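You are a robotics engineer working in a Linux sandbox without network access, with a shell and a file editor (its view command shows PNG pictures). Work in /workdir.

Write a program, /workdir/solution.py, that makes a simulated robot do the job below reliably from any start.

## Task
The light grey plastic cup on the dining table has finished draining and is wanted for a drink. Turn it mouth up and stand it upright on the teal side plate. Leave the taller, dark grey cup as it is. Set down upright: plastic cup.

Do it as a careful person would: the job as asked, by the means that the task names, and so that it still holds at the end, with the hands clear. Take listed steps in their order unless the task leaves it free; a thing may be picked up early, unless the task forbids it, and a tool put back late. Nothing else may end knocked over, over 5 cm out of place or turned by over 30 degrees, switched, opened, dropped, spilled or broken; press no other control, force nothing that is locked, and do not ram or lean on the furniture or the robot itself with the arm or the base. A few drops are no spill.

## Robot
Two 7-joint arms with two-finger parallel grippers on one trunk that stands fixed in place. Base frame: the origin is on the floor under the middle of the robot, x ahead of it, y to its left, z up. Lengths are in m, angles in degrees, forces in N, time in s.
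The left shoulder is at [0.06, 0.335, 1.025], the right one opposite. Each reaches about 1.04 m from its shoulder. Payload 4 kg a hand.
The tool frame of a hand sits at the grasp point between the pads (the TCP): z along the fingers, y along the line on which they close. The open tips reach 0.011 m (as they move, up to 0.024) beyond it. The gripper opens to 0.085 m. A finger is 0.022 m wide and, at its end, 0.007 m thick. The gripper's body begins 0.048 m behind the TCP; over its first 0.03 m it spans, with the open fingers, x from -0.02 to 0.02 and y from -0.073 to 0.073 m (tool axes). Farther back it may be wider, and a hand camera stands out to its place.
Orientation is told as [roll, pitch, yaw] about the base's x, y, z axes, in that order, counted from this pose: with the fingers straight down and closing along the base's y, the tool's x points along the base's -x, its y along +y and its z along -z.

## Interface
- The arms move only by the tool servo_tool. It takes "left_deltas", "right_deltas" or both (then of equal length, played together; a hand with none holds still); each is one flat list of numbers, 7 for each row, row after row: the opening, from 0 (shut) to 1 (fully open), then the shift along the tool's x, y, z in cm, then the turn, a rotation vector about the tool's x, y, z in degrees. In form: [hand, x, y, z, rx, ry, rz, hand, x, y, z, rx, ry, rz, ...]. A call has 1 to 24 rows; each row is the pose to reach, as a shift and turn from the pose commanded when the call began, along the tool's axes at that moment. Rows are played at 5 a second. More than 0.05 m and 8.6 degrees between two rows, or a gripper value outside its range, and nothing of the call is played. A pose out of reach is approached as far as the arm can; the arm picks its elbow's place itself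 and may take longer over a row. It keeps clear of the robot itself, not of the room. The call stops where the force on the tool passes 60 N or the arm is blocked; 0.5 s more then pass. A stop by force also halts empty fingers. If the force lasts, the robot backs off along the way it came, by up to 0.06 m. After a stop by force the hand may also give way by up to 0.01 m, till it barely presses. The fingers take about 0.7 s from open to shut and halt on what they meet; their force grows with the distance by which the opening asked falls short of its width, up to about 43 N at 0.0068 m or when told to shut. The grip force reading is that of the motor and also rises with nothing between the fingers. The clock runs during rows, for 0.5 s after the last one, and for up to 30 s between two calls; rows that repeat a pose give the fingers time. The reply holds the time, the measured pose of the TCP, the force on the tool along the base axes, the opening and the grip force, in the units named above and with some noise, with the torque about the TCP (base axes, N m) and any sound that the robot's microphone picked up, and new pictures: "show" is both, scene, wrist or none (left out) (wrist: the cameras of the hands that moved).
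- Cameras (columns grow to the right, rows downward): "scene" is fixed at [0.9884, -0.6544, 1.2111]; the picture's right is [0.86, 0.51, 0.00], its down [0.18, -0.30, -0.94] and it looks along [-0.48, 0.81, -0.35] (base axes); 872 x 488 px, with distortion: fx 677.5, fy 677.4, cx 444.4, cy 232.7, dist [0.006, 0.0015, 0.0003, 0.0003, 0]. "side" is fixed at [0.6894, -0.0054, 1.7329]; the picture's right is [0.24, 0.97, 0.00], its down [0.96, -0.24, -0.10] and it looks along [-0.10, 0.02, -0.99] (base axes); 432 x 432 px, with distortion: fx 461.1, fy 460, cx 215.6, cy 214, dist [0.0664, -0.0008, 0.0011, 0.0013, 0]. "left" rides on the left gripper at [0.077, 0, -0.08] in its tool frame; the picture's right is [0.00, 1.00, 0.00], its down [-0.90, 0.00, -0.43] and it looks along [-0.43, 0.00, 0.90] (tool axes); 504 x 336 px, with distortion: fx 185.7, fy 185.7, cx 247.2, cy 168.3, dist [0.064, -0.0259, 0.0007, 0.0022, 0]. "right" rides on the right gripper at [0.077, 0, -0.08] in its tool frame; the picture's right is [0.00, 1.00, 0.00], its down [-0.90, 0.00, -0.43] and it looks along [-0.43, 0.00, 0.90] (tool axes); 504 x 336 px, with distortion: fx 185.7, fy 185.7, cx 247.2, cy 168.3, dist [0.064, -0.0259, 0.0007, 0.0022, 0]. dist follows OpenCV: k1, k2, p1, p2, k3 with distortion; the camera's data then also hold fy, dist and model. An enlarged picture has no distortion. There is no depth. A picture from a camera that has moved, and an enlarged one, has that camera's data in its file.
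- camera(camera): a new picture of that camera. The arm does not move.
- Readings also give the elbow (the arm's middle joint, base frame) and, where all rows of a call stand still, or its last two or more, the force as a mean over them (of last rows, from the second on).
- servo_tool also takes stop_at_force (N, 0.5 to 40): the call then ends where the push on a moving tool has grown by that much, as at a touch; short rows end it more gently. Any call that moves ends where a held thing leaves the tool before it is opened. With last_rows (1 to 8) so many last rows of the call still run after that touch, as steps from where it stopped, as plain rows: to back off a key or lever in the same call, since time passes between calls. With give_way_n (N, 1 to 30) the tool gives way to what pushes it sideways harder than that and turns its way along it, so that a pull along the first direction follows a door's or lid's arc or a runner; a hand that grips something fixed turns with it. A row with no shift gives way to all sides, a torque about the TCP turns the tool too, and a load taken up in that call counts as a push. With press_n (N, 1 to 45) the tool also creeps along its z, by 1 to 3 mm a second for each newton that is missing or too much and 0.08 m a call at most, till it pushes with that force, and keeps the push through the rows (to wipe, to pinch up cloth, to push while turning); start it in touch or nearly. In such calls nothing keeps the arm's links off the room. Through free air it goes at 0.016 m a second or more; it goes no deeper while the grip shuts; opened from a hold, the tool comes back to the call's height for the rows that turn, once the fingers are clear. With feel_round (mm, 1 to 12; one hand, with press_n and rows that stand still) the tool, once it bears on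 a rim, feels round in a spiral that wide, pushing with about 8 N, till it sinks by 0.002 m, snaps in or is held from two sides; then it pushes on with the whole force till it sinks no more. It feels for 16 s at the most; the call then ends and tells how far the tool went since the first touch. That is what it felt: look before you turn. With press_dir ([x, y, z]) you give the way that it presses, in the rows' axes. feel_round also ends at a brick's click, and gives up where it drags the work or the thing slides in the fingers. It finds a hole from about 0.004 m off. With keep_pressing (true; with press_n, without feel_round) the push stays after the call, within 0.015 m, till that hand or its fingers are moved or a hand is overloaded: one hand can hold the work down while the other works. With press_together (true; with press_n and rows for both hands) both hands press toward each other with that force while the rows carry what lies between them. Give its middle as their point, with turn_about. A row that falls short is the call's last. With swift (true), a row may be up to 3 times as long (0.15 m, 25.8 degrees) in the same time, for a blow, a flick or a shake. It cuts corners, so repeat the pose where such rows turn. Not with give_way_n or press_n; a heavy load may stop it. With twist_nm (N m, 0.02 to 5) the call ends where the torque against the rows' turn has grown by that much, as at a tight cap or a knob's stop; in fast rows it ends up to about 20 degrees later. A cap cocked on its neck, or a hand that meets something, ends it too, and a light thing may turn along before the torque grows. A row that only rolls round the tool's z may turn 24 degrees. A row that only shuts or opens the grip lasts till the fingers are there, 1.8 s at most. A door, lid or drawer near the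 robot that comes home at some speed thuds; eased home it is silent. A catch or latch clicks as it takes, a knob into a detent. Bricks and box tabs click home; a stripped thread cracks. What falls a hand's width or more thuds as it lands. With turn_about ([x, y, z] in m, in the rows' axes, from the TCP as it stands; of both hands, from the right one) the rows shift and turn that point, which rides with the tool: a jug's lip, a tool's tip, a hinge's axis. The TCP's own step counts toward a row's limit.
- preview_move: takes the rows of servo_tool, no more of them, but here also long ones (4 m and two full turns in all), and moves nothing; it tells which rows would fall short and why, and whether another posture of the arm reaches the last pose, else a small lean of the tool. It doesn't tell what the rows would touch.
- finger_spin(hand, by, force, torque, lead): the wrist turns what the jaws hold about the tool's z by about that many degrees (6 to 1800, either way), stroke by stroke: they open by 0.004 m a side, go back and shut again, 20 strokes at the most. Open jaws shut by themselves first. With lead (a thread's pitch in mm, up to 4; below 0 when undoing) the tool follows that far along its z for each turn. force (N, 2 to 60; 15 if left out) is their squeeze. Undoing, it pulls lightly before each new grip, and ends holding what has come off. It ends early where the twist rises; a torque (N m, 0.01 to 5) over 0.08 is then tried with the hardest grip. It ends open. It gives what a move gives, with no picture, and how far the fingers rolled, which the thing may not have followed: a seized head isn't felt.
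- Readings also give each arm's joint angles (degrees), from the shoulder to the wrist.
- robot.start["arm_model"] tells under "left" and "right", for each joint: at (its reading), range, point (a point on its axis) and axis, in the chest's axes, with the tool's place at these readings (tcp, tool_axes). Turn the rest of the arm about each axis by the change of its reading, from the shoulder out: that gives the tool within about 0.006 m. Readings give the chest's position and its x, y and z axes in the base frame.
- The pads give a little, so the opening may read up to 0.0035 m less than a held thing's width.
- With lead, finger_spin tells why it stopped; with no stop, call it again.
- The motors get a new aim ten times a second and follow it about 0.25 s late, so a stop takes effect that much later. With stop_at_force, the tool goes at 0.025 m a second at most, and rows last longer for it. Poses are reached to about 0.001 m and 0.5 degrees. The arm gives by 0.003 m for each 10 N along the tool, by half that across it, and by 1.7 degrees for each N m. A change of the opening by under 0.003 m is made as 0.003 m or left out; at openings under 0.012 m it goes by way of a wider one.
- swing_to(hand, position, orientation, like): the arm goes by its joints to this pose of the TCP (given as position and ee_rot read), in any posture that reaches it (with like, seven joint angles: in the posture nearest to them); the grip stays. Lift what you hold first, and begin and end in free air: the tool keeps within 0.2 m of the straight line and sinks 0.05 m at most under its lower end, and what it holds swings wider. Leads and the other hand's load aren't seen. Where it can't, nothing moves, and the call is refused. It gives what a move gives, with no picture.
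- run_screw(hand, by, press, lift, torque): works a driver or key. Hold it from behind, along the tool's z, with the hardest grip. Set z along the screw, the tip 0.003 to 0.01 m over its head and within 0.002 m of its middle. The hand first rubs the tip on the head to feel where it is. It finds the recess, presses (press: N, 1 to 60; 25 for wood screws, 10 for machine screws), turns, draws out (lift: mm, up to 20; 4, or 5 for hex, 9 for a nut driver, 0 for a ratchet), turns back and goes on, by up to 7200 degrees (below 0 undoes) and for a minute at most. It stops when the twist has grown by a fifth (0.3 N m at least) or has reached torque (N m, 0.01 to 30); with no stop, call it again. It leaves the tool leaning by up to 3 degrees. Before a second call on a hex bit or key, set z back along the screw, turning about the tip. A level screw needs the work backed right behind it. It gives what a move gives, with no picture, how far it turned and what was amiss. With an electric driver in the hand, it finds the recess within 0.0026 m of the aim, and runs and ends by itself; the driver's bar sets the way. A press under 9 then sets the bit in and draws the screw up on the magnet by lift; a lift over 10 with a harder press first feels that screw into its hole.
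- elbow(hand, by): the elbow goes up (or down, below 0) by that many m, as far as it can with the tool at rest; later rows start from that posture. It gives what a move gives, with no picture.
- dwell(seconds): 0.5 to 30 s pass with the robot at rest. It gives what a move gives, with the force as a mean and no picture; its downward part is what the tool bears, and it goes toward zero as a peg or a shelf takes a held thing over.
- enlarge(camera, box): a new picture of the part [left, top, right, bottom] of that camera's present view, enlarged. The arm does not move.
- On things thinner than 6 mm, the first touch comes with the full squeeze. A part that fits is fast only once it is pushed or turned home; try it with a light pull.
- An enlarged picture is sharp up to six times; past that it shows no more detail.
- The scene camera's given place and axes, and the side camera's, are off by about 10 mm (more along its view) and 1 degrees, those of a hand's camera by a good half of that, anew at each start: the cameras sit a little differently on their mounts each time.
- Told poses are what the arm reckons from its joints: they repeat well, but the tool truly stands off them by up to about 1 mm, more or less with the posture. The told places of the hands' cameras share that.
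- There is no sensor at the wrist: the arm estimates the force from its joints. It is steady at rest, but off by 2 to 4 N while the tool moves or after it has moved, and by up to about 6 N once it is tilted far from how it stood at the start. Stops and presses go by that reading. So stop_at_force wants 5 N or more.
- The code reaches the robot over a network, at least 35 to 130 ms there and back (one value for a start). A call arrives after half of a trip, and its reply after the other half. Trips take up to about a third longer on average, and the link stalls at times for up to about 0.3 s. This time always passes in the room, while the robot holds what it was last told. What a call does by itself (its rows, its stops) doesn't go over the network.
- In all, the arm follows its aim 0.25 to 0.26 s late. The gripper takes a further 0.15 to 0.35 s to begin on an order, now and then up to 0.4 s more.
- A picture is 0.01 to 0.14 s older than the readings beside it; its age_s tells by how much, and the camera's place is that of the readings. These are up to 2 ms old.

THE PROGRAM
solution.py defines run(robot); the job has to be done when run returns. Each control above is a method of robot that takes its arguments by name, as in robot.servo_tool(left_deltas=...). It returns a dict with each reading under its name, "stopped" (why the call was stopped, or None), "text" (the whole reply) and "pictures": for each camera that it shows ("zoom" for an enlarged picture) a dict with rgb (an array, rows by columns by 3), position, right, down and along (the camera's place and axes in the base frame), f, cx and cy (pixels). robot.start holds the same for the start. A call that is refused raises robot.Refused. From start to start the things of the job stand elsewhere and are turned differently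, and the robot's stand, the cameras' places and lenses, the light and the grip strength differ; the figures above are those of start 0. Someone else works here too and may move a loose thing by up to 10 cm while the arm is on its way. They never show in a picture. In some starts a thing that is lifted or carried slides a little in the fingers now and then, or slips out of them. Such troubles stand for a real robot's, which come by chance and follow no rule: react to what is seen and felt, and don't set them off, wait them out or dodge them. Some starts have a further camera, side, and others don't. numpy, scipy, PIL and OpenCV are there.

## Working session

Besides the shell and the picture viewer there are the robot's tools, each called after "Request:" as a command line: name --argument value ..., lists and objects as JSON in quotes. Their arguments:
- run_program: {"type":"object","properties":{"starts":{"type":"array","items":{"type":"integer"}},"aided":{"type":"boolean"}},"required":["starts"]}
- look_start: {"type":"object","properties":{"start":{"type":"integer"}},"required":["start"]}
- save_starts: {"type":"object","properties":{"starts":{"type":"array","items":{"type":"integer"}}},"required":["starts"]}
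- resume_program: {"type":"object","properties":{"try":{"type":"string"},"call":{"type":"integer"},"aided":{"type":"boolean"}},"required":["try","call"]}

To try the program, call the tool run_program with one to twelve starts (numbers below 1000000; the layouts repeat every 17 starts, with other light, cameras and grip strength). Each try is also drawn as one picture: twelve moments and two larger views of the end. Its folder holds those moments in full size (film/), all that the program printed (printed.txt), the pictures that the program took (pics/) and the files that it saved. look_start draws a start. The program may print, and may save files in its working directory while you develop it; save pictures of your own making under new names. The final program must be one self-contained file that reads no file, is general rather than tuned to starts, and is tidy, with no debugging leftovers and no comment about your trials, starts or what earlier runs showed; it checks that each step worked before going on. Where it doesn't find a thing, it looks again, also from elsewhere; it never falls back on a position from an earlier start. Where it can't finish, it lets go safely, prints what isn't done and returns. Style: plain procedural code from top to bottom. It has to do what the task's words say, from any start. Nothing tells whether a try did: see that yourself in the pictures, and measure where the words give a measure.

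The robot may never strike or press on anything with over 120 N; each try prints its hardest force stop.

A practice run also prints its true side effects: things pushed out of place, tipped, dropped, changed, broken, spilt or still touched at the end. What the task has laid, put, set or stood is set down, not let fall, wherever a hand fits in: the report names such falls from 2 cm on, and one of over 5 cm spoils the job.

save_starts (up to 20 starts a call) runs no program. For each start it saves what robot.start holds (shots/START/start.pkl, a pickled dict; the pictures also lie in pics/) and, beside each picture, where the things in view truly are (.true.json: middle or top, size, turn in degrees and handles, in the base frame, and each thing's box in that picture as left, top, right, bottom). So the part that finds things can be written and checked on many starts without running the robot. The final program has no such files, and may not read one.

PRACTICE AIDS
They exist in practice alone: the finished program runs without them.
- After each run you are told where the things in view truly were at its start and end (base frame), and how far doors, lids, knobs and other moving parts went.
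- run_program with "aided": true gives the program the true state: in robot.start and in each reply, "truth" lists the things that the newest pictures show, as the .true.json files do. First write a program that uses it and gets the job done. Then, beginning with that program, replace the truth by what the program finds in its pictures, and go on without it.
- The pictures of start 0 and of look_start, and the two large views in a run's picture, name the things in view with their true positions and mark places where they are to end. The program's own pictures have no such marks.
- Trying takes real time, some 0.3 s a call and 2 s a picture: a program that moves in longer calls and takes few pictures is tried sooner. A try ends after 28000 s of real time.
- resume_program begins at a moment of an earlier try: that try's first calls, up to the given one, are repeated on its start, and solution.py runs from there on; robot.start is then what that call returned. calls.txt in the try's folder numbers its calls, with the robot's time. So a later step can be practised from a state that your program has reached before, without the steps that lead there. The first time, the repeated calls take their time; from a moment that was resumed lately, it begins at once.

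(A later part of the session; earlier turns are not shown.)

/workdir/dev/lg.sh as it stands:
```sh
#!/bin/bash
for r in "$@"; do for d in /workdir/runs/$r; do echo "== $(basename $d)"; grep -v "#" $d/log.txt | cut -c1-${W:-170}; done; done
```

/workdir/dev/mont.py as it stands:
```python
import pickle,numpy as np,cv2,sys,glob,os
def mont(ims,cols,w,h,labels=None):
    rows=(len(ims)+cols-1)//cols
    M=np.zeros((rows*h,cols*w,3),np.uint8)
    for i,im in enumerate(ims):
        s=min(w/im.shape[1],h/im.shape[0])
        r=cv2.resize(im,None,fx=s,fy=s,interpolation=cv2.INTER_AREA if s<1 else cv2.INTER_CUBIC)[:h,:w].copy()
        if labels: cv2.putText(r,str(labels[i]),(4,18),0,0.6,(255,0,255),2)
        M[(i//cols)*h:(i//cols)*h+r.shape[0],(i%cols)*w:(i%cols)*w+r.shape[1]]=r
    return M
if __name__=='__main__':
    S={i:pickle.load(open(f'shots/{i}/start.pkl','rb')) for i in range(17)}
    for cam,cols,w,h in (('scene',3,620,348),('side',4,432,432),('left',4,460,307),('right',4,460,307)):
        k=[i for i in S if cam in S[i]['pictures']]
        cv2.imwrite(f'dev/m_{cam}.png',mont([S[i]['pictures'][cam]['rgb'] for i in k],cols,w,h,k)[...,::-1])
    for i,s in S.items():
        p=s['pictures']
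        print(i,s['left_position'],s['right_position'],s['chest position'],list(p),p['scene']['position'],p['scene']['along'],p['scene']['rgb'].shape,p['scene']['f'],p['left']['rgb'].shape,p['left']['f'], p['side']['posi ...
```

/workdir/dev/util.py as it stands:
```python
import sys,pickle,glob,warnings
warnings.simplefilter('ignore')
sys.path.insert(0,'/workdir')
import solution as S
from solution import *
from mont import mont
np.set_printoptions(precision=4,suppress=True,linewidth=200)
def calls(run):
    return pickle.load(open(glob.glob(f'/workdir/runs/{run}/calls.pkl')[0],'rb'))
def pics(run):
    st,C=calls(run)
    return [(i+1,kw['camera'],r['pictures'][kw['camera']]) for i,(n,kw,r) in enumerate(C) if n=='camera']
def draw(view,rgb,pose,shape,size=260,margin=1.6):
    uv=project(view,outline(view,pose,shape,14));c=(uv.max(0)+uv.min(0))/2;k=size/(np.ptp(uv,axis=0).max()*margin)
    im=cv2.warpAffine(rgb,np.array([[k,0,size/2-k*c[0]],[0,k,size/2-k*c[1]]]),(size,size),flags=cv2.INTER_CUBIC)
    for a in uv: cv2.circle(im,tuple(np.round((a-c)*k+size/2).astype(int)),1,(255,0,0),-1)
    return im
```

Request:
run_program --starts '[17,18,19,20,21,22,23,24,25,26]'

```text
start 17: the program ran to its end; ended at 107 s after 106 calls; force stops 0; side effects: none; picture: runs/012_start17/film.png
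truly, at the start (base frame, m): 
truly, at the end (base frame, m): plastic cup middle [0.784, 0.051, 0.819], turned 104.0 degrees; side plate middle [0.785, 0.049, 0.771], turned 135.0 degrees; lid middle [0.805, 0.228, 0.816], turned 135.0 degrees; tall plastic cup middle [0.628, -0.051, 0.824], turned 135.0 degrees; modelling clay tub middle [0.805, 0.228, 0.789], turned 135.0 degrees; charging cable middle [0.72, 0.258, 0.74]; bottle cap middle [0.521, 0.006, 0.767], turned 135.0 degrees; door key middle [0.922, -0.085, 0.762], turned 145.0 degrees; screwdriver middle [0.954, -0.054, 0.771], turned -97.0 degrees
truly, parts that move: keyboard delete key slides from 0 (shut) to 2 (open) mm: -0 at the start, -0 to -0 on the way, -0 at the end; keyboard zero key slides from 0 (shut) to 2 (open) mm: -0 at the start, -0 to -0 on the way, -0 at the end; keyboard nine key slides from 0 (shut) to 2 (open) mm: -0 at the start, -0 to -0 on the way, -0 at the end; keyboard eight key slides from 0 (shut) to 2 (open) mm: -0 at the start, -0 to -0 on the way, -0 at the end; keyboard p key slides from 0 (shut) to 2 (open) mm: -0 at the start, -0 to -0 on the way, -0 at the end; keyboard o key slides from 0 (shut) to 2 (open) mm: -0 at the start, -0 to -0 on the way, -0 at the end; keyboard seven key slides from 0 (shut) to 2 (open) mm: -0 at the start, -0 to -0 on the way, -0 at the end; keyboard enter key slides from 0 (shut) to 2 (open) mm: -0 at the start, -0 to -0 on the way, -0 at the end
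Done: the cup stands mouth up on the plate.

start 18: the program ran to its end; ended at 110 s after 105 calls; force stops 0; side effects: none; picture: runs/012_start18/film.png
truly, at the start (base frame, m): 
truly, at the end (base frame, m): plastic cup middle [0.713, 0.121, 0.819], turned -89.0 degrees; side plate middle [0.714, 0.12, 0.771], turned 135.0 degrees; tall plastic cup middle [0.557, 0.02, 0.824], turned 135.0 degrees; lid middle [0.735, 0.299, 0.816], turned 135.0 degrees; modelling clay tub middle [0.735, 0.299, 0.789], turned 135.0 degrees; charging cable middle [0.65, 0.328, 0.74]; bottle cap middle [0.45, 0.077, 0.767], turned 135.0 degrees; screwdriver middle [0.883, 0.016, 0.771], turned -97.0 degrees; door key middle [0.852, -0.015, 0.762], turned 145.0 degrees
truly, parts that move: keyboard delete key slides from 0 (shut) to 2 (open) mm: -0 at the start, -0 to -0 on the way, -0 at the end; keyboard zero key slides from 0 (shut) to 2 (open) mm: -0 at the start, -0 to -0 on the way, -0 at the end; keyboard enter key slides from 0 (shut) to 2 (open) mm: -0 at the start, -0 to -0 on the way, -0 at the end; keyboard shift key slides from 0 (shut) to 2 (open) mm: -0 at the start, -0 to -0 on the way, -0 at the end; keyboard nine key slides from 0 (shut) to 2 (open) mm: -0 at the start, -0 to -0 on the way, -0 at the end; keyboard p key slides from 0 (shut) to 2 (open) mm: -0 at the start, -0 to -0 on the way, -0 at the end; keyboard eight key slides from 0 (shut) to 2 (open) mm: -0 at the start, -0 to -0 on the way, -0 at the end; keyboard o key slides from 0 (shut) to 2 (open) mm: -0 at the start, -0 to -0 on the way, -0 at the end
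Setback: the right hand did not arrive (stopped in row 11 (right hand): the held thing left the tool; the commanded pose is now the measured one).
Done: the cup stands mouth up on the plate.

start 19: the program ran to its end; ended at 190 s after 178 calls; force stops 0; side effects: cup grey was dropped, not set down; picture: runs/012_start19/film.png
truly, at the start (base frame, m): 
truly, at the end (base frame, m): plastic cup middle [0.416, -0.499, 0.037], turned 41.0 degrees; side plate middle [0.75, 0.014, 0.771], turned 135.0 degrees; bottle cap middle [0.485, -0.029, 0.767], turned 135.0 degrees; tall plastic cup middle [0.592, -0.086, 0.824], turned 135.0 degrees; lid middle [0.77, 0.193, 0.816], turned 135.0 degrees; modelling clay tub middle [0.77, 0.193, 0.789], turned 135.0 degrees; charging cable middle [0.685, 0.222, 0.74]; screwdriver middle [0.919, -0.09, 0.771], turned -97.0 degrees; door key middle [0.887, -0.121, 0.762], turned 145.0 degrees
truly, parts that move: keyboard delete key slides from 0 (shut) to 2 (open) mm: -0 at the start, -0 to -0 on the way, -0 at the end; keyboard zero key slides from 0 (shut) to 2 (open) mm: -0 at the start, -0 to -0 on the way, -0 at the end; keyboard nine key slides from 0 (shut) to 2 (open) mm: -0 at the start, -0 to -0 on the way, -0 at the end; keyboard p key slides from 0 (shut) to 2 (open) mm: -0 at the start, -0 to -0 on the way, -0 at the end; keyboard enter key slides from 0 (shut) to 2 (open) mm: -0 at the start, -0 to -0 on the way, -0 at the end; keyboard shift key slides from 0 (shut) to 2 (open) mm: -0 at the start, -0 to -0 on the way, -0 at the end
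Setback: the right hand did not arrive (stopped in row 6 (right hand): the held thing left the tool; the commanded pose is now the measured one).
Setback: the cup is out of sight.
Setback: the cup has moved.
Setback: no hand can get at the cup.
Setback: no hand can get at the cup.
Setback: no hand can get at the cup.
Setback: no hand can get at the cup.
Setback: no hand can get at the cup.
Setback: no hand can get at the cup.
Setback: no hand can get at the cup.
Setback: no hand can get at the cup.
Setback: no hand can get at the cup.
Setback: no hand can get at the cup.
Setback: no hand can get at the cup.
Setback: no hand can get at the cup.
Setback: no hand can get at the cup.
Setback: no hand can get at the cup.
Setback: no hand can get at the cup.
Setback: no hand can get at the cup.
Setback: no hand can get at the cup.
Setback: no hand can get at the cup.
Setback: no hand can get at the cup.
Setback: no hand can get at the cup.
Not done: the cup does not stand mouth up on the plate.

start 20: the program ran to its end; ended at 104 s after 106 calls; force stops 0; side effects: none; picture: runs/012_start20/film.png
truly, at the start (base frame, m): 
truly, at the end (base frame, m): plastic cup middle [0.785, 0.118, 0.819], turned 132.0 degrees; side plate middle [0.785, 0.12, 0.771], turned 135.0 degrees; lid middle [0.805, 0.299, 0.816], turned 135.0 degrees; tall plastic cup middle [0.628, 0.02, 0.824], turned 135.0 degrees; modelling clay tub middle [0.805, 0.299, 0.789], turned 135.0 degrees; charging cable middle [0.72, 0.328, 0.74]; bottle cap middle [0.521, 0.077, 0.767], turned 135.0 degrees; door key middle [0.922, -0.015, 0.762], turned 145.0 degrees; screwdriver middle [0.954, 0.016, 0.771], turned -97.0 degrees
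truly, parts that move: keyboard delete key slides from 0 (shut) to 2 (open) mm: -0 at the start, -0 to -0 on the way, -0 at the end; keyboard enter key slides from 0 (shut) to 2 (open) mm: -0 at the start, -0 to -0 on the way, -0 at the end; keyboard shift key slides from 0 (shut) to 2 (open) mm: -0 at the start, -0 to -0 on the way, -0 at the end; keyboard zero key slides from 0 (shut) to 2 (open) mm: -0 at the start, -0 to -0 on the way, -0 at the end; keyboard p key slides from 0 (shut) to 2 (open) mm: -0 at the start, -0 to -0 on the way, -0 at the end; keyboard colon key slides from 0 (shut) to 2 (open) mm: -0 at the start, -0 to -0 on the way, -0 at the end
Done: the cup stands mouth up on the plate.

start 21: the program ran to its end; ended at 106 s after 106 calls; force stops 0; side effects: none; picture: runs/012_start21/film.png
truly, at the start (base frame, m): 
truly, at the end (base frame, m): plastic cup middle [0.75, 0.084, 0.819], turned 133.0 degrees; side plate middle [0.75, 0.085, 0.771], turned 135.0 degrees; lid middle [0.77, 0.264, 0.816], turned 135.0 degrees; tall plastic cup middle [0.592, -0.015, 0.824], turned 135.0 degrees; modelling clay tub middle [0.77, 0.264, 0.789], turned 135.0 degrees; charging cable middle [0.685, 0.293, 0.74]; bottle cap middle [0.485, 0.042, 0.767], turned 135.0 degrees; door key middle [0.887, -0.05, 0.762], turned 145.0 degrees; screwdriver middle [0.919, -0.019, 0.771], turned -97.0 degrees
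truly, parts that move: keyboard delete key slides from 0 (shut) to 2 (open) mm: -0 at the start, -0 to -0 on the way, -0 at the end; keyboard zero key slides from 0 (shut) to 2 (open) mm: -0 at the start, -0 to -0 on the way, -0 at the end; keyboard enter key slides from 0 (shut) to 2 (open) mm: -0 at the start, -0 to -0 on the way, -0 at the end; keyboard shift key slides from 0 (shut) to 2 (open) mm: -0 at the start, -0 to -0 on the way, -0 at the end; keyboard nine key slides from 0 (shut) to 2 (open) mm: -0 at the start, -0 to -0 on the way, -0 at the end; keyboard p key slides from 0 (shut) to 2 (open) mm: -0 at the start, -0 to -0 on the way, -0 at the end; keyboard o key slides from 0 (shut) to 2 (open) mm: -0 at the start, -0 to -0 on the way, -0 at the end; keyboard colon key slides from 0 (shut) to 2 (open) mm: -0 at the start, -0 to -0 on the way, -0 at the end
Done: the cup stands mouth up on the plate.

start 22: the program ran to its end; ended at 104 s after 106 calls; force stops 0; side effects: none; picture: runs/012_start22/film.png
truly, at the start (base frame, m): 
truly, at the end (base frame, m): plastic cup middle [0.785, 0.047, 0.819], turned 131.0 degrees; side plate middle [0.785, 0.049, 0.771], turned 135.0 degrees; lid middle [0.805, 0.228, 0.816], turned 135.0 degrees; tall plastic cup middle [0.628, -0.051, 0.824], turned 135.0 degrees; modelling clay tub middle [0.805, 0.228, 0.789], turned 135.0 degrees; charging cable middle [0.72, 0.258, 0.74]; bottle cap middle [0.521, 0.006, 0.767], turned 135.0 degrees; door key middle [0.922, -0.085, 0.762], turned 145.0 degrees; screwdriver middle [0.954, -0.054, 0.771], turned -97.0 degrees
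truly, parts that move: keyboard delete key slides from 0 (shut) to 2 (open) mm: -0 at the start, -0 to -0 on the way, -0 at the end; keyboard zero key slides from 0 (shut) to 2 (open) mm: -0 at the start, -0 to -0 on the way, -0 at the end; keyboard enter key slides from 0 (shut) to 2 (open) mm: -0 at the start, -0 to -0 on the way, -0 at the end; keyboard shift key slides from 0 (shut) to 2 (open) mm: -0 at the start, -0 to -0 on the way, -0 at the end; keyboard nine key slides from 0 (shut) to 2 (open) mm: -0 at the start, -0 to -0 on the way, -0 at the end; keyboard p key slides from 0 (shut) to 2 (open) mm: -0 at the start, -0 to -0 on the way, -0 at the end; keyboard colon key slides from 0 (shut) to 2 (open) mm: -0 at the start, -0 to -0 on the way, -0 at the end
Done: the cup stands mouth up on the plate.

start 23: the program ran to its end; ended at 110 s after 106 calls; force stops 0; side effects: none; picture: runs/012_start23/film.png
truly, at the start (base frame, m): 
truly, at the end (base frame, m): plastic cup middle [0.714, 0.119, 0.819], turned 136.0 degrees; side plate middle [0.714, 0.12, 0.771], turned 135.0 degrees; lid middle [0.735, 0.299, 0.816], turned 135.0 degrees; tall plastic cup middle [0.557, 0.02, 0.824], turned 135.0 degrees; modelling clay tub middle [0.735, 0.299, 0.789], turned 135.0 degrees; charging cable middle [0.65, 0.328, 0.74]; bottle cap middle [0.45, 0.077, 0.767], turned 135.0 degrees; door key middle [0.852, -0.015, 0.762], turned 145.0 degrees; screwdriver middle [0.883, 0.016, 0.771], turned -97.0 degrees
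truly, parts that move: keyboard delete key slides from 0 (shut) to 2 (open) mm: -0 at the start, -0 to -0 on the way, -0 at the end; keyboard zero key slides from 0 (shut) to 2 (open) mm: -0 at the start, -0 to -0 on the way, -0 at the end; keyboard nine key slides from 0 (shut) to 2 (open) mm: -0 at the start, -0 to -0 on the way, -0 at the end; keyboard eight key slides from 0 (shut) to 2 (open) mm: -0 at the start, -0 to -0 on the way, -0 at the end; keyboard p key slides from 0 (shut) to 2 (open) mm: -0 at the start, -0 to -0 on the way, -0 at the end; keyboard o key slides from 0 (shut) to 2 (open) mm: -0 at the start, -0 to -0 on the way, -0 at the end; keyboard seven key slides from 0 (shut) to 2 (open) mm: -0 at the start, -0 to -0 on the way, -0 at the end
Done: the cup stands mouth up on the plate.

start 24: the program ran to its end; ended at 114 s after 115 calls; force stops 0; side effects: none; picture: runs/012_start24/film.png
truly, at the start (base frame, m): 
truly, at the end (base frame, m): plastic cup middle [0.749, 0.014, 0.819], turned 122.0 degrees; side plate middle [0.75, 0.014, 0.771], turned 135.0 degrees; lid middle [0.77, 0.193, 0.816], turned 135.0 degrees; tall plastic cup middle [0.592, -0.086, 0.824], turned 135.0 degrees; modelling clay tub middle [0.77, 0.193, 0.789], turned 135.0 degrees; charging cable middle [0.685, 0.222, 0.74]; bottle cap middle [0.485, -0.029, 0.767], turned 135.0 degrees; door key middle [0.887, -0.121, 0.762], turned 145.0 degrees; screwdriver middle [0.919, -0.09, 0.771], turned -97.0 degrees
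truly, parts that move: keyboard zero key slides from 0 (shut) to 2 (open) mm: -0 at the start, -0 to -0 on the way, -0 at the end; keyboard delete key slides from 0 (shut) to 2 (open) mm: -0 at the start, -0 to -0 on the way, -0 at the end; keyboard nine key slides from 0 (shut) to 2 (open) mm: -0 at the start, -0 to -0 on the way, -0 at the end; keyboard eight key slides from 0 (shut) to 2 (open) mm: -0 at the start, -0 to -0 on the way, -0 at the end; keyboard p key slides from 0 (shut) to 2 (open) mm: -0 at the start, -0 to -0 on the way, -0 at the end; keyboard o key slides from 0 (shut) to 2 (open) mm: -0 at the start, -0 to -0 on the way, -0 at the end; keyboard i key slides from 0 (shut) to 2 (open) mm: -0 at the start, -0 to -0 on the way, -0 at the end; keyboard seven key slides from 0 (shut) to 2 (open) mm: -0 at the start, -0 to -0 on the way, -0 at the end
Setback: the cup has moved.
Done: the cup stands mouth up on the plate.

start 25: the program ran to its end; ended at 111 s after 106 calls; force stops 0; side effects: none; picture: runs/012_start25/film.png
truly, at the start (base frame, m): 
truly, at the end (base frame, m): plastic cup middle [0.784, 0.119, 0.819], turned 98.0 degrees; side plate middle [0.785, 0.12, 0.771], turned 135.0 degrees; lid middle [0.805, 0.299, 0.816], turned 135.0 degrees; tall plastic cup middle [0.628, 0.02, 0.824], turned 135.0 degrees; modelling clay tub middle [0.805, 0.299, 0.789], turned 135.0 degrees; charging cable middle [0.72, 0.328, 0.74]; bottle cap middle [0.521, 0.077, 0.767], turned 135.0 degrees; door key middle [0.922, -0.015, 0.762], turned 145.0 degrees; screwdriver middle [0.954, 0.016, 0.771], turned -97.0 degrees
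truly, parts that move: keyboard delete key slides from 0 (shut) to 2 (open) mm: -0 at the start, -0 to -0 on the way, -0 at the end; keyboard zero key slides from 0 (shut) to 2 (open) mm: -0 at the start, -0 to -0 on the way, -0 at the end; keyboard nine key slides from 0 (shut) to 2 (open) mm: -0 at the start, -0 to -0 on the way, -0 at the end; keyboard eight key slides from 0 (shut) to 2 (open) mm: -0 at the start, -0 to -0 on the way, -0 at the end; keyboard p key slides from 0 (shut) to 2 (open) mm: -0 at the start, -0 to -0 on the way, -0 at the end; keyboard o key slides from 0 (shut) to 2 (open) mm: -0 at the start, -0 to -0 on the way, -0 at the end; keyboard seven key slides from 0 (shut) to 2 (open) mm: -0 at the start, -0 to -0 on the way, -0 at the end
Done: the cup stands mouth up on the plate.

start 26: the program ran to its end; ended at 113 s after 106 calls; force stops 0; side effects: none; picture: runs/012_start26/film.png
truly, at the start (base frame, m): 
truly, at the end (base frame, m): plastic cup middle [0.749, 0.084, 0.819], turned 106.0 degrees; side plate middle [0.75, 0.085, 0.771], turned 135.0 degrees; tall plastic cup middle [0.592, -0.015, 0.824], turned 135.0 degrees; lid middle [0.77, 0.264, 0.816], turned 135.0 degrees; modelling clay tub middle [0.77, 0.264, 0.789], turned 135.0 degrees; charging cable middle [0.685, 0.293, 0.74]; bottle cap middle [0.485, 0.042, 0.767], turned 135.0 degrees; door key middle [0.887, -0.05, 0.762], turned 145.0 degrees; screwdriver middle [0.919, -0.019, 0.771], turned -97.0 degrees
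truly, parts that move: keyboard delete key slides from 0 (shut) to 2 (open) mm: -0 at the start, -0 to -0 on the way, -0 at the end; keyboard zero key slides from 0 (shut) to 2 (open) mm: -0 at the start, -0 to -0 on the way, -0 at the end; keyboard nine key slides from 0 (shut) to 2 (open) mm: -0 at the start, -0 to -0 on the way, -0 at the end; keyboard eight key slides from 0 (shut) to 2 (open) mm: -0 at the start, -0 to -0 on the way, -0 at the end; keyboard p key slides from 0 (shut) to 2 (open) mm: -0 at the start, -0 to -0 on the way, -0 at the end; keyboard o key slides from 0 (shut) to 2 (open) mm: -0 at the start, -0 to -0 on the way, -0 at the end; keyboard seven key slides from 0 (shut) to 2 (open) mm: -0 at the start, -0 to -0 on the way, -0 at the end; keyboard enter key slides from 0 (shut) to 2 (open) mm: -0 at the start, -0 to -0 on the way, -0 at the end
Done: the cup stands mouth up on the plate.
```

```bash
cd /workdir; W=150 dev/lg.sh 012_start18 | head -40;  W=150 dev/lg.sh 012_start19 | head -40; grep -l SLID runs/012_*/log.txt; grep -h -E "SLID|UNSEEN|MOVED" runs/012_*/log.txt | cut -c1-120 | head -30
```

```text
== 012_start18
[3] spot 0.7082
[27] calib 2284 0.5471 0.7587
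[30] MOVED plate [0.72,0.12,0.759] [0.715,0.12,0.775]
[30] cup 25.1 [0.714,-0.078,0.867] [0.005,0.,-1.]
[33] cup 25.1 [0.714,-0.078,0.867] [0.005,-0.,-1.]
[33] state [-1.1,-198.1,103.3] 179.7
[34] pick right (0.022 50 0 180) [0.714,-0.078,0.845] [0.162,0.749,-0.642]
[38] cup 35.5 [0.715,-0.08,0.866] [-0.005,0.011,-1.]
[42] cup 39.3 [0.715,-0.08,0.866] [-0.005,0.009,-1.]
[46] cup 43.7 [0.715,-0.079,0.865] [-0.012,-0.008,-1.]
[47] grip right 0.073 0.0732 0 (-1.7 -0.2 2.9)
[48] grip right 0.0699 0.0728 17.6 (-1.9 -0.4 3)
[52] load right 51.2 0.0728 17.6 [-18.3,-0.2,16.4] 50.34 
[54] give [0.765,0.093,0.896] [0.483,0.837,-0.259] take [0.752,0.126,0.883] [0.318,-0.695,-0.644] cup [-0.322,0.786,-0.528]
[55] STOPPED 56.4 stopped in row 11 (right hand): the held thing left the tool; the commanded pose is now the measured one
[55] clock: 56.4
left_position: [0.6194, 0.3097, 1.0156]
left_ee_rot: [0.1, 44.9, 145.4]
left_ft_force: [-5.3, -1.2, 1.1]
left_torque: [0.16, -0.31, 0.44]
left_gripper_width: 0.0853
left_finger_force: 0.0
left_joint angles: [-45.1, 25.1, -40.8, 105.9, -35.7, 26.0, 75.0]
left_elbow: [0.178, 0.4591, 1.408]
right_position: [0.7487, 0.0349, 0.9144]
right_ee_rot: [-54.9, 45.5, -178.0]
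right_ft_force: [-2.0, -0.6, 2.5]
right_torque: [-0.42, 0.04, -0.29]
right_gripper_width: 0.0696
right_finger_force: 0.1
right_joint angles: [-17.9, 77.7, -69.4, 75.1, 16.3, 14.3, 21.5]
right_elbow: [0.4468, -0.4649, 1.1199]
right joints allow a turn about the tool's z of: [260.0, -190.0]
chest position: [0.0001, 0.0001, 1.0249]
chest axes: [[1.0, 0.0, 0.0], [0.0, 1.0, 0.0], [0.0, 0.0, 1.0]]
stopped in row 11 (right hand): the held thing left the tool; the commanded pose is now the measured one
[55] SETBACK 56.4 the right hand did not arrive (stopped in row 11 (right hand): the held thing left the tool; the commanded pose is now the measured 
[61] MOVED dark cup [0.557,0.019,0.759] [0.562,0.029,0.763]
[61] cup 62.5 [0.757,-0.107,0.791] [-0.233,0.97,0.074]
== 012_start19
[3] spot 0.5908
[27] calib 2525 0.4033 0.7607
[30] MOVED plate [0.76,0.02,0.761] [0.75,0.014,0.776]
[30] cup 24.7 [0.75,-0.184,0.869] [0.005,-0.001,-1.]
[33] cup 24.7 [0.75,-0.184,0.869] [0.005,-0.001,-1.]
[33] state [-0.3,-197.3,103.2] 179.7
[34] pick right (0.022 50 0 180) [0.75,-0.184,0.847] [0.24,0.728,-0.643]
[38] cup 35.4 [0.75,-0.185,0.868] [-0.001,0.016,-1.]
[42] cup 38.9 [0.75,-0.186,0.868] [-0.,0.013,-1.]
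[46] cup 42.8 [0.751,-0.184,0.867] [-0.004,-0.015,-1.]
[47] grip right 0.073 0.0733 0 (1.4 0.3 0.3)
[48] grip right 0.0699 0.0718 18.3 (1.3 0.1 0.5)
[52] load right 49.9 0.0718 18.1 [-17.4,0.9,16.] 51.5 
[54] give [0.713,-0.,0.94] [0.612,0.612,-0.5] take [0.707,0.02,0.911] [0.379,-0.914,-0.141] cup [-0.136,0.42,-0.897]
[55] STOPPED 53.9 stopped in row 6 (right hand): the held thing left the tool; the commanded pose is now the measured one
[55] clock: 53.9
left_position: [0.66, 0.21, 1.0155]
left_ee_rot: [-0.1, 45.0, 144.9]
left_ft_force: [1.9, -3.4, 0.2]
left_torque: [0.23, 0.15, 0.2]
left_gripper_width: 0.0851
left_finger_force: 0.1
left_joint angles: [-31.2, 29.6, -44.3, 101.0, -8.7, 17.5, 40.7]
left_elbow: [0.2312, 0.442, 1.3931]
right_position: [0.7289, -0.0786, 0.9175]
right_ee_rot: [-22.5, 52.1, -152.2]
right_ft_force: [1.4, 2.3, 1.1]
right_torque: [-0.45, 0.0, 0.17]
right_gripper_width: 0.0696
right_finger_force: 0.2
right_joint angles: [-26.1, 63.3, -60.7, 87.3, 25.4, 12.4, 21.1]
right_elbow: [0.3909, -0.502, 1.2189]
right joints allow a turn about the tool's z of: [280.0, -190.0]
chest position: [0.0, -0.0, 1.0246]
chest axes: [[1.0, -0.0001, 0.0], [0.0001, 1.0, 0.0001], [0.0, -0.0001, 1.0]]
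stopped in row 6 (right hand): the held thing left the tool; the commanded pose is now the measured one
[55] SETBACK 53.9 the right hand did not arrive (stopped in row 6 (right hand): the held thing left the tool; the commanded pose is now the measured o
[56] SOUND 56 thud, thud
[61] cup 60 [0.492,-0.094,0.786] [-0.812,0.576,0.093]
runs/012_start18/log.txt
[30] MOVED plate [0.78,0.06,0.761] [0.784,0.05,0.777]
[65] MOVED dark cup [0.627,-0.051,0.761] [0.629,-0.046,0.764]
[73] MOVED dark cup [0.629,-0.047,0.761] [0.507,-0.336,0.764]
[84] MOVED dark cup [0.508,-0.336,0.761] [0.628,-0.05,0.759]
[30] MOVED plate [0.72,0.12,0.759] [0.715,0.12,0.775]
[61] MOVED dark cup [0.557,0.019,0.759] [0.562,0.029,0.763]
[66] MOVED dark cup [0.562,0.029,0.759] [0.556,0.017,0.757]
[70] UNSEEN dark cup
[74] UNSEEN dark cup
[74] cup 78 UNSEEN
[79] UNSEEN dark cup
[79] load right 83.5 0.0752 18 [-8.7,4.8,15.] 112 SLID
[84] UNSEEN dark cup
[89] load right 92.7 0.0752 17.6 [-9.7,0.2,10.1] 107.4 SLID
[98] MOVED dark cup [0.556,0.014,0.759] [0.557,0.02,0.764]
[30] MOVED plate [0.76,0.02,0.761] [0.75,0.014,0.776]
[67] cup 68.8 UNSEEN
[71] cup 73.3 UNSEEN
[79] cup 83.4 UNSEEN
[86] cup 89.7 UNSEEN
[30] MOVED plate [0.8,0.12,0.759] [0.785,0.12,0.776]
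[46] MOVED dark cup [0.628,0.019,0.759] [0.707,-0.238,0.762]
[53] MOVED dark cup [0.707,-0.238,0.759] [0.628,0.019,0.759]
[73] UNSEEN dark cup
[79] UNSEEN dark cup
[30] MOVED plate [0.74,0.08,0.761] [0.748,0.083,0.777]
[59] UNSEEN dark cup
[65] MOVED dark cup [0.591,-0.017,0.761] [0.585,-0.045,0.757]
[69] UNSEEN dark cup
[73] UNSEEN dark cup
```

View /workdir/runs/012_start19/film.png

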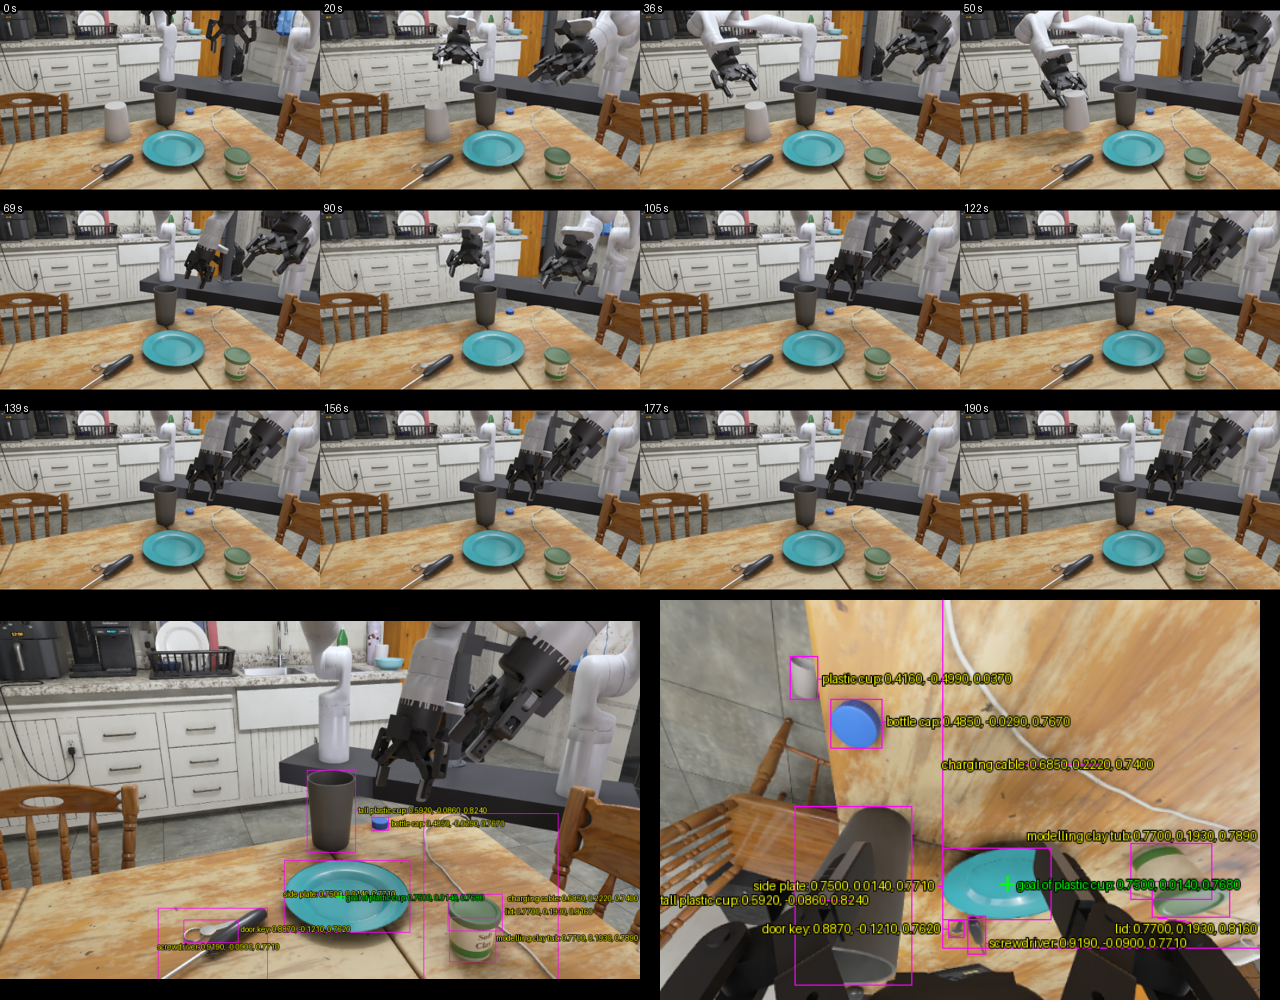

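```bash
cd /workdir; W=130 dev/lg.sh 012_start19 | grep "^\[" | sed -n 16,36p; W=130 dev/lg.sh 012_start18 | grep "^\[" | sed -n 18,60p; cd dev; cat > t2.py <<'E'
from util import *
import cv2
P=[p for p in pics('012_start19') if 55<p[0]<=68]
ims=[]
for i,n,p in P[:6]:
    im=cv2.resize(p['rgb'],(504,336)); cv2.putText(im,f'{i} {n}',(5,20),0,0.7,(255,0,0),2); ims.append(im)
P=[p for p in pics('012_start18') if 55<p[0]<=62]
for i,n,p in P[:3]:
    im=cv2.resize(p['rgb'],(504,336)); cv2.putText(im,f'18: {i} {n}',(5,20),0,0.7,(255,0,0),2); ims.append(im)
cv2.imwrite('/tmp/a.png',np.vstack([np.hstack(ims[k:k+3]) for k in (0,3,6)])[...,::-1])
E
python t2.py
```

```text
[55] clock: 53.9
[55] SETBACK 53.9 the right hand did not arrive (stopped in row 6 (right hand): the held thing left the tool; the commanded pose i
[56] SOUND 56 thud, thud
[61] cup 60 [0.492,-0.094,0.786] [-0.812,0.576,0.093]
[61] state [-258.3,-108.,20.2] 84.64
[62] pick right (0.055 108 0.007 0) [0.447,-0.061,0.798] [0.064,-0.291,-0.954]
[67] cup 68.8 UNSEEN
[67] SETBACK 68.8 the cup is out of sight
[71] cup 73.3 UNSEEN
[79] cup 83.4 UNSEEN
[86] cup 89.7 UNSEEN
[93] cup 98 [0.614,-0.006,0.781] [-0.914,0.402,0.054]
[93] state [-136.2,-19.4,14.8] 86.9
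[94] pick right (0.055 108 0.007 0) [0.562,0.017,0.79] [0.236,-0.103,-0.966]
[98] cup 105 [0.639,-0.502,0.793] [-0.409,0.907,0.097]
[98] SETBACK 105 the cup has moved
[102] cup 109.2 [0.639,-0.501,0.793] [-0.409,0.907,0.1]
[102] state [-110.5,-516.,27.1] 84.23
[102] SETBACK 109.2 no hand can get at the cup
[106] cup 113.4 [0.639,-0.501,0.792] [-0.412,0.905,0.108]
[106] state [-110.4,-516.1,26.4] 83.81
[61] MOVED dark cup [0.557,0.019,0.759] [0.562,0.029,0.763]
[61] cup 62.5 [0.757,-0.107,0.791] [-0.233,0.97,0.074]
[61] state [42.6,-226.6,27.5] 85.75
[62] pick right (0.055 108 0.007 0) [0.742,-0.053,0.801] [0.431,-0.147,-0.89]
[66] MOVED dark cup [0.562,0.029,0.759] [0.556,0.017,0.757]
[66] cup 70.1 [0.757,-0.107,0.791] [-0.229,0.971,0.071]
[70] UNSEEN dark cup
[70] cup 73.8 [0.757,-0.107,0.792] [-0.229,0.971,0.066]
[74] UNSEEN dark cup
[74] cup 78 UNSEEN
[75] grip right 0.073 0.0756 18.2 (-1.1 0.6 2.7)
[79] UNSEEN dark cup
[79] load right 83.5 0.0752 18 [-8.7,4.8,15.] 112 SLID
[84] UNSEEN dark cup
[84] load right 86.8 0.0752 18 [-8.4,5.3,15.1] 112.4 
[85] place [0.71,0.109,0.823] [0.041,0.924,-0.381]
[89] load right 92.7 0.0752 17.6 [-9.7,0.2,10.1] 107.4 SLID
[93] load right 95.4 0.0752 17.4 [-9.5,0.6,9.3] 107.4 
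[95] STOPPED 100.8 stopped in row 11 (right hand): the force on the tool changed by as much as was asked; the commanded pose now l
[95] touch True [0.9,-0.5,-4.5] (-1.4 -1.9 3.3)
[98] MOVED dark cup [0.556,0.014,0.759] [0.557,0.02,0.764]
[98] load right 100.8 0.0752 17.8 [-9.5,1.1,9.2] 107.3 
[98] state [0.881,-0.,0.486] 0.708
[105] cup 110 [0.715,0.118,0.764] [-0.02,0.014,1.]
[105] state [0.505,-0.995,0.688] 1.404
```

View /tmp/a.png

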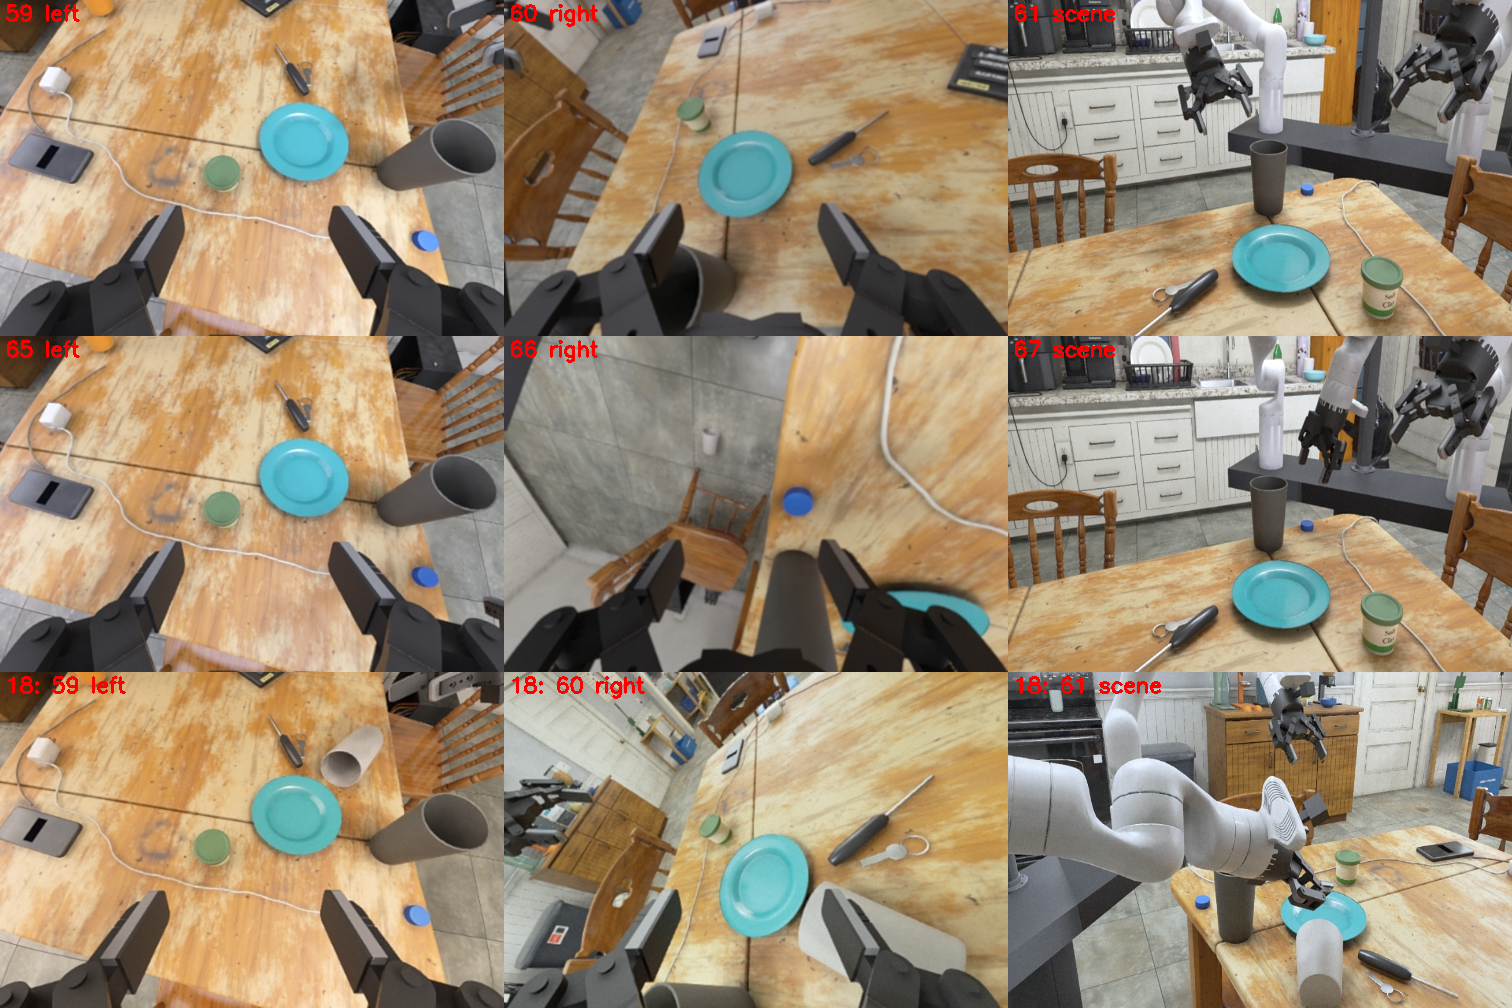

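```bash
cd /workdir/dev; cat > t3.py <<'E'
import re,glob,numpy as np,collections,sys
rows=collections.defaultdict(list)
for d in sorted(glob.glob('/workdir/runs/012_*')):
    best={}
    for l in open(d+'/log.txt'):
        m=re.match(r'\s+#\[(\d+)\]\s+cand (\w+) (\[.*?\]) (\[.*?\]) (\S+) \((.*?)\) (\S+)',l)
        if not m: continue
        c=int(m[1]);col=m[2];p=np.array(eval(m[3]));ax=np.array(eval(m[4]));sc=float(m[5]);b=sorted(map(float,m[6].split()));me=float(m[7])
        if b[-2]>0.15 and me>0.2 and me>best.get((c,col),(0,))[0]: best[(c,col)]=(me,sc,b,p,ax)
    pl=np.median([v[3] for k,v in best.items() if k[1]=='teal'],0)
    for (c,col),(me,sc,b,p,ax) in best.items():
        if col=='teal': err=np.linalg.norm((p-pl)[:2])
        elif col=='dark': err=np.linalg.norm((p-pl)[:2]-[-0.157,-0.10])
        else: err=1 if d.endswith('19') and c>55 else 0
        rows[col,err>0.006].append((me,sc,b[-2],b[-1],err,d[-2:],c,ax[2]))
for k,v in sorted(rows.items()):
    a=np.array([x[:4] for x in v])
    print(k,len(v),'pct0/2/10/50 merit',np.percentile(a[:,0],[0,2,10,50]).round(2),'score',np.percentile(a[:,1],[0,2,10,50]).round(2),'b2',np.percentile(a[:,2],[0,2,10,50]).round(2))
    for x in sorted(v)[:6] if not k[1] else sorted(v)[::-1][:12]: print('    ',[round(y,3) if not isinstance(y,str) else y for y in map(lambda y: y if isinstance(y,str) else float(y),x)])
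E
python t3.py; python -c "import mujoco" 
```

```text
('dark', np.False_) 156 pct0/2/10/50 merit [0.24 0.34 0.48 1.11] score [0.27 0.36 0.43 0.61] b2 [0.16 0.19 0.29 0.72]
     [0.244, 0.286, 0.4, 0.456, 0.002, '23', 73.0, 1.0]
     [0.29, 0.272, 0.444, 0.478, 0.001, '23', 79.0, 1.0]
     [0.309, 0.371, 0.289, 0.544, 0.003, '22', 69.0, 0.999]
     [0.34, 0.34, 0.167, 0.833, 0.004, '18', 89.0, 0.999]
     [0.341, 0.37, 0.344, 0.544, 0.004, '17', 69.0, 0.999]
     [0.382, 0.374, 0.189, 0.833, 0.002, '24', 67.0, 1.0]
('dark', np.True_) 12 pct0/2/10/50 merit [0.23 0.23 0.24 0.33] score [0.34 0.34 0.37 0.45] b2 [0.21 0.21 0.21 0.24]
     [0.942, 0.718, 0.3, 0.978, 0.011, '18', 74.0, 1.0]
     [0.911, 0.725, 0.278, 0.978, 0.01, '18', 79.0, 1.0]
     [0.865, 0.695, 0.256, 0.989, 0.011, '18', 84.0, 1.0]
     [0.789, 0.683, 0.3, 0.856, 0.011, '18', 70.0, 1.0]
     [0.628, 0.589, 0.411, 0.589, 0.011, '18', 61.0, 0.999]
     [0.361, 0.407, 0.222, 0.667, 0.27, '20', 46.0, 0.989]
     [0.301, 0.444, 0.211, 0.433, 0.029, '21', 65.0, 1.0]
     [0.289, 0.389, 0.244, 0.5, 0.31, '17', 79.0, 0.999]
     [0.283, 0.463, 0.244, 0.333, 0.237, '24', 77.0, 0.999]
     [0.261, 0.385, 0.233, 0.444, 0.31, '17', 73.0, 0.998]
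     [0.233, 0.368, 0.211, 0.422, 0.279, '26', 73.0, 0.998]
     [0.227, 0.335, 0.211, 0.467, 0.28, '26', 79.0, 0.998]
('light', False) 151 pct0/2/10/50 merit [0.41 0.55 0.88 1.42] score [0.25 0.3  0.39 0.57] b2 [0.47 0.5  0.66 0.81]
     [0.41, 0.302, 0.489, 0.533, 0.0, '18', 79.0, 0.1]
     [0.474, 0.299, 0.467, 0.567, 0.0, '18', 84.0, 0.104]
     [0.517, 0.276, 0.556, 0.778, 0.0, '17', 73.0, -0.525]
     [0.551, 0.255, 0.722, 0.8, 0.0, '26', 73.0, -0.522]
     [0.653, 0.295, 0.633, 0.767, 0.0, '22', 73.0, -0.503]
     [0.718, 0.352, 0.578, 0.822, 0.0, '17', 69.0, -0.527]
('light', True) 23 pct0/2/10/50 merit [0.2  0.24 0.28 0.3 ] score [0.39 0.39 0.4  0.43] b2 [0.18 0.18 0.18 0.19]
     [0.355, 0.485, 0.189, 0.544, 1.0, '19', 110.0, 0.14]
     [0.353, 0.482, 0.2, 0.533, 1.0, '19', 146.0, 0.146]
     [0.318, 0.434, 0.211, 0.522, 1.0, '19', 142.0, 0.109]
     [0.318, 0.44, 0.189, 0.533, 1.0, '19', 178.0, 0.112]
     [0.308, 0.42, 0.211, 0.522, 1.0, '19', 134.0, 0.103]
     [0.307, 0.431, 0.189, 0.522, 1.0, '19', 154.0, 0.111]
     [0.306, 0.444, 0.178, 0.511, 1.0, '19', 166.0, 0.116]
     [0.305, 0.429, 0.211, 0.5, 1.0, '19', 170.0, 0.108]
     [0.304, 0.427, 0.189, 0.522, 1.0, '19', 106.0, 0.108]
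     [0.303, 0.433, 0.189, 0.511, 1.0, '19', 114.0, 0.11]
     [0.303, 0.433, 0.189, 0.511, 1.0, '19', 150.0, 0.109]
     [0.299, 0.42, 0.2, 0.511, 1.0, '19', 102.0, 0.1]
('teal', np.False_) 179 pct0/2/10/50 merit [0.34 0.48 0.67 1.69] score [0.28 0.32 0.43 0.76] b2 [0.24 0.3  0.43 0.88]
     [0.336, 0.29, 0.322, 0.744, 0.0, '18', 98.0, 1.0]
     [0.362, 0.314, 0.389, 0.767, 0.001, '18', 93.0, 1.0]
     [0.434, 0.277, 0.7, 0.8, 0.001, '22', 99.0, 1.0]
     [0.452, 0.304, 0.7, 0.711, 0.0, '24', 108.0, 1.0]
     [0.505, 0.327, 0.711, 0.756, 0.001, '23', 99.0, 1.0]
     [0.549, 0.395, 0.533, 0.789, 0.0, '18', 89.0, 1.0]
```

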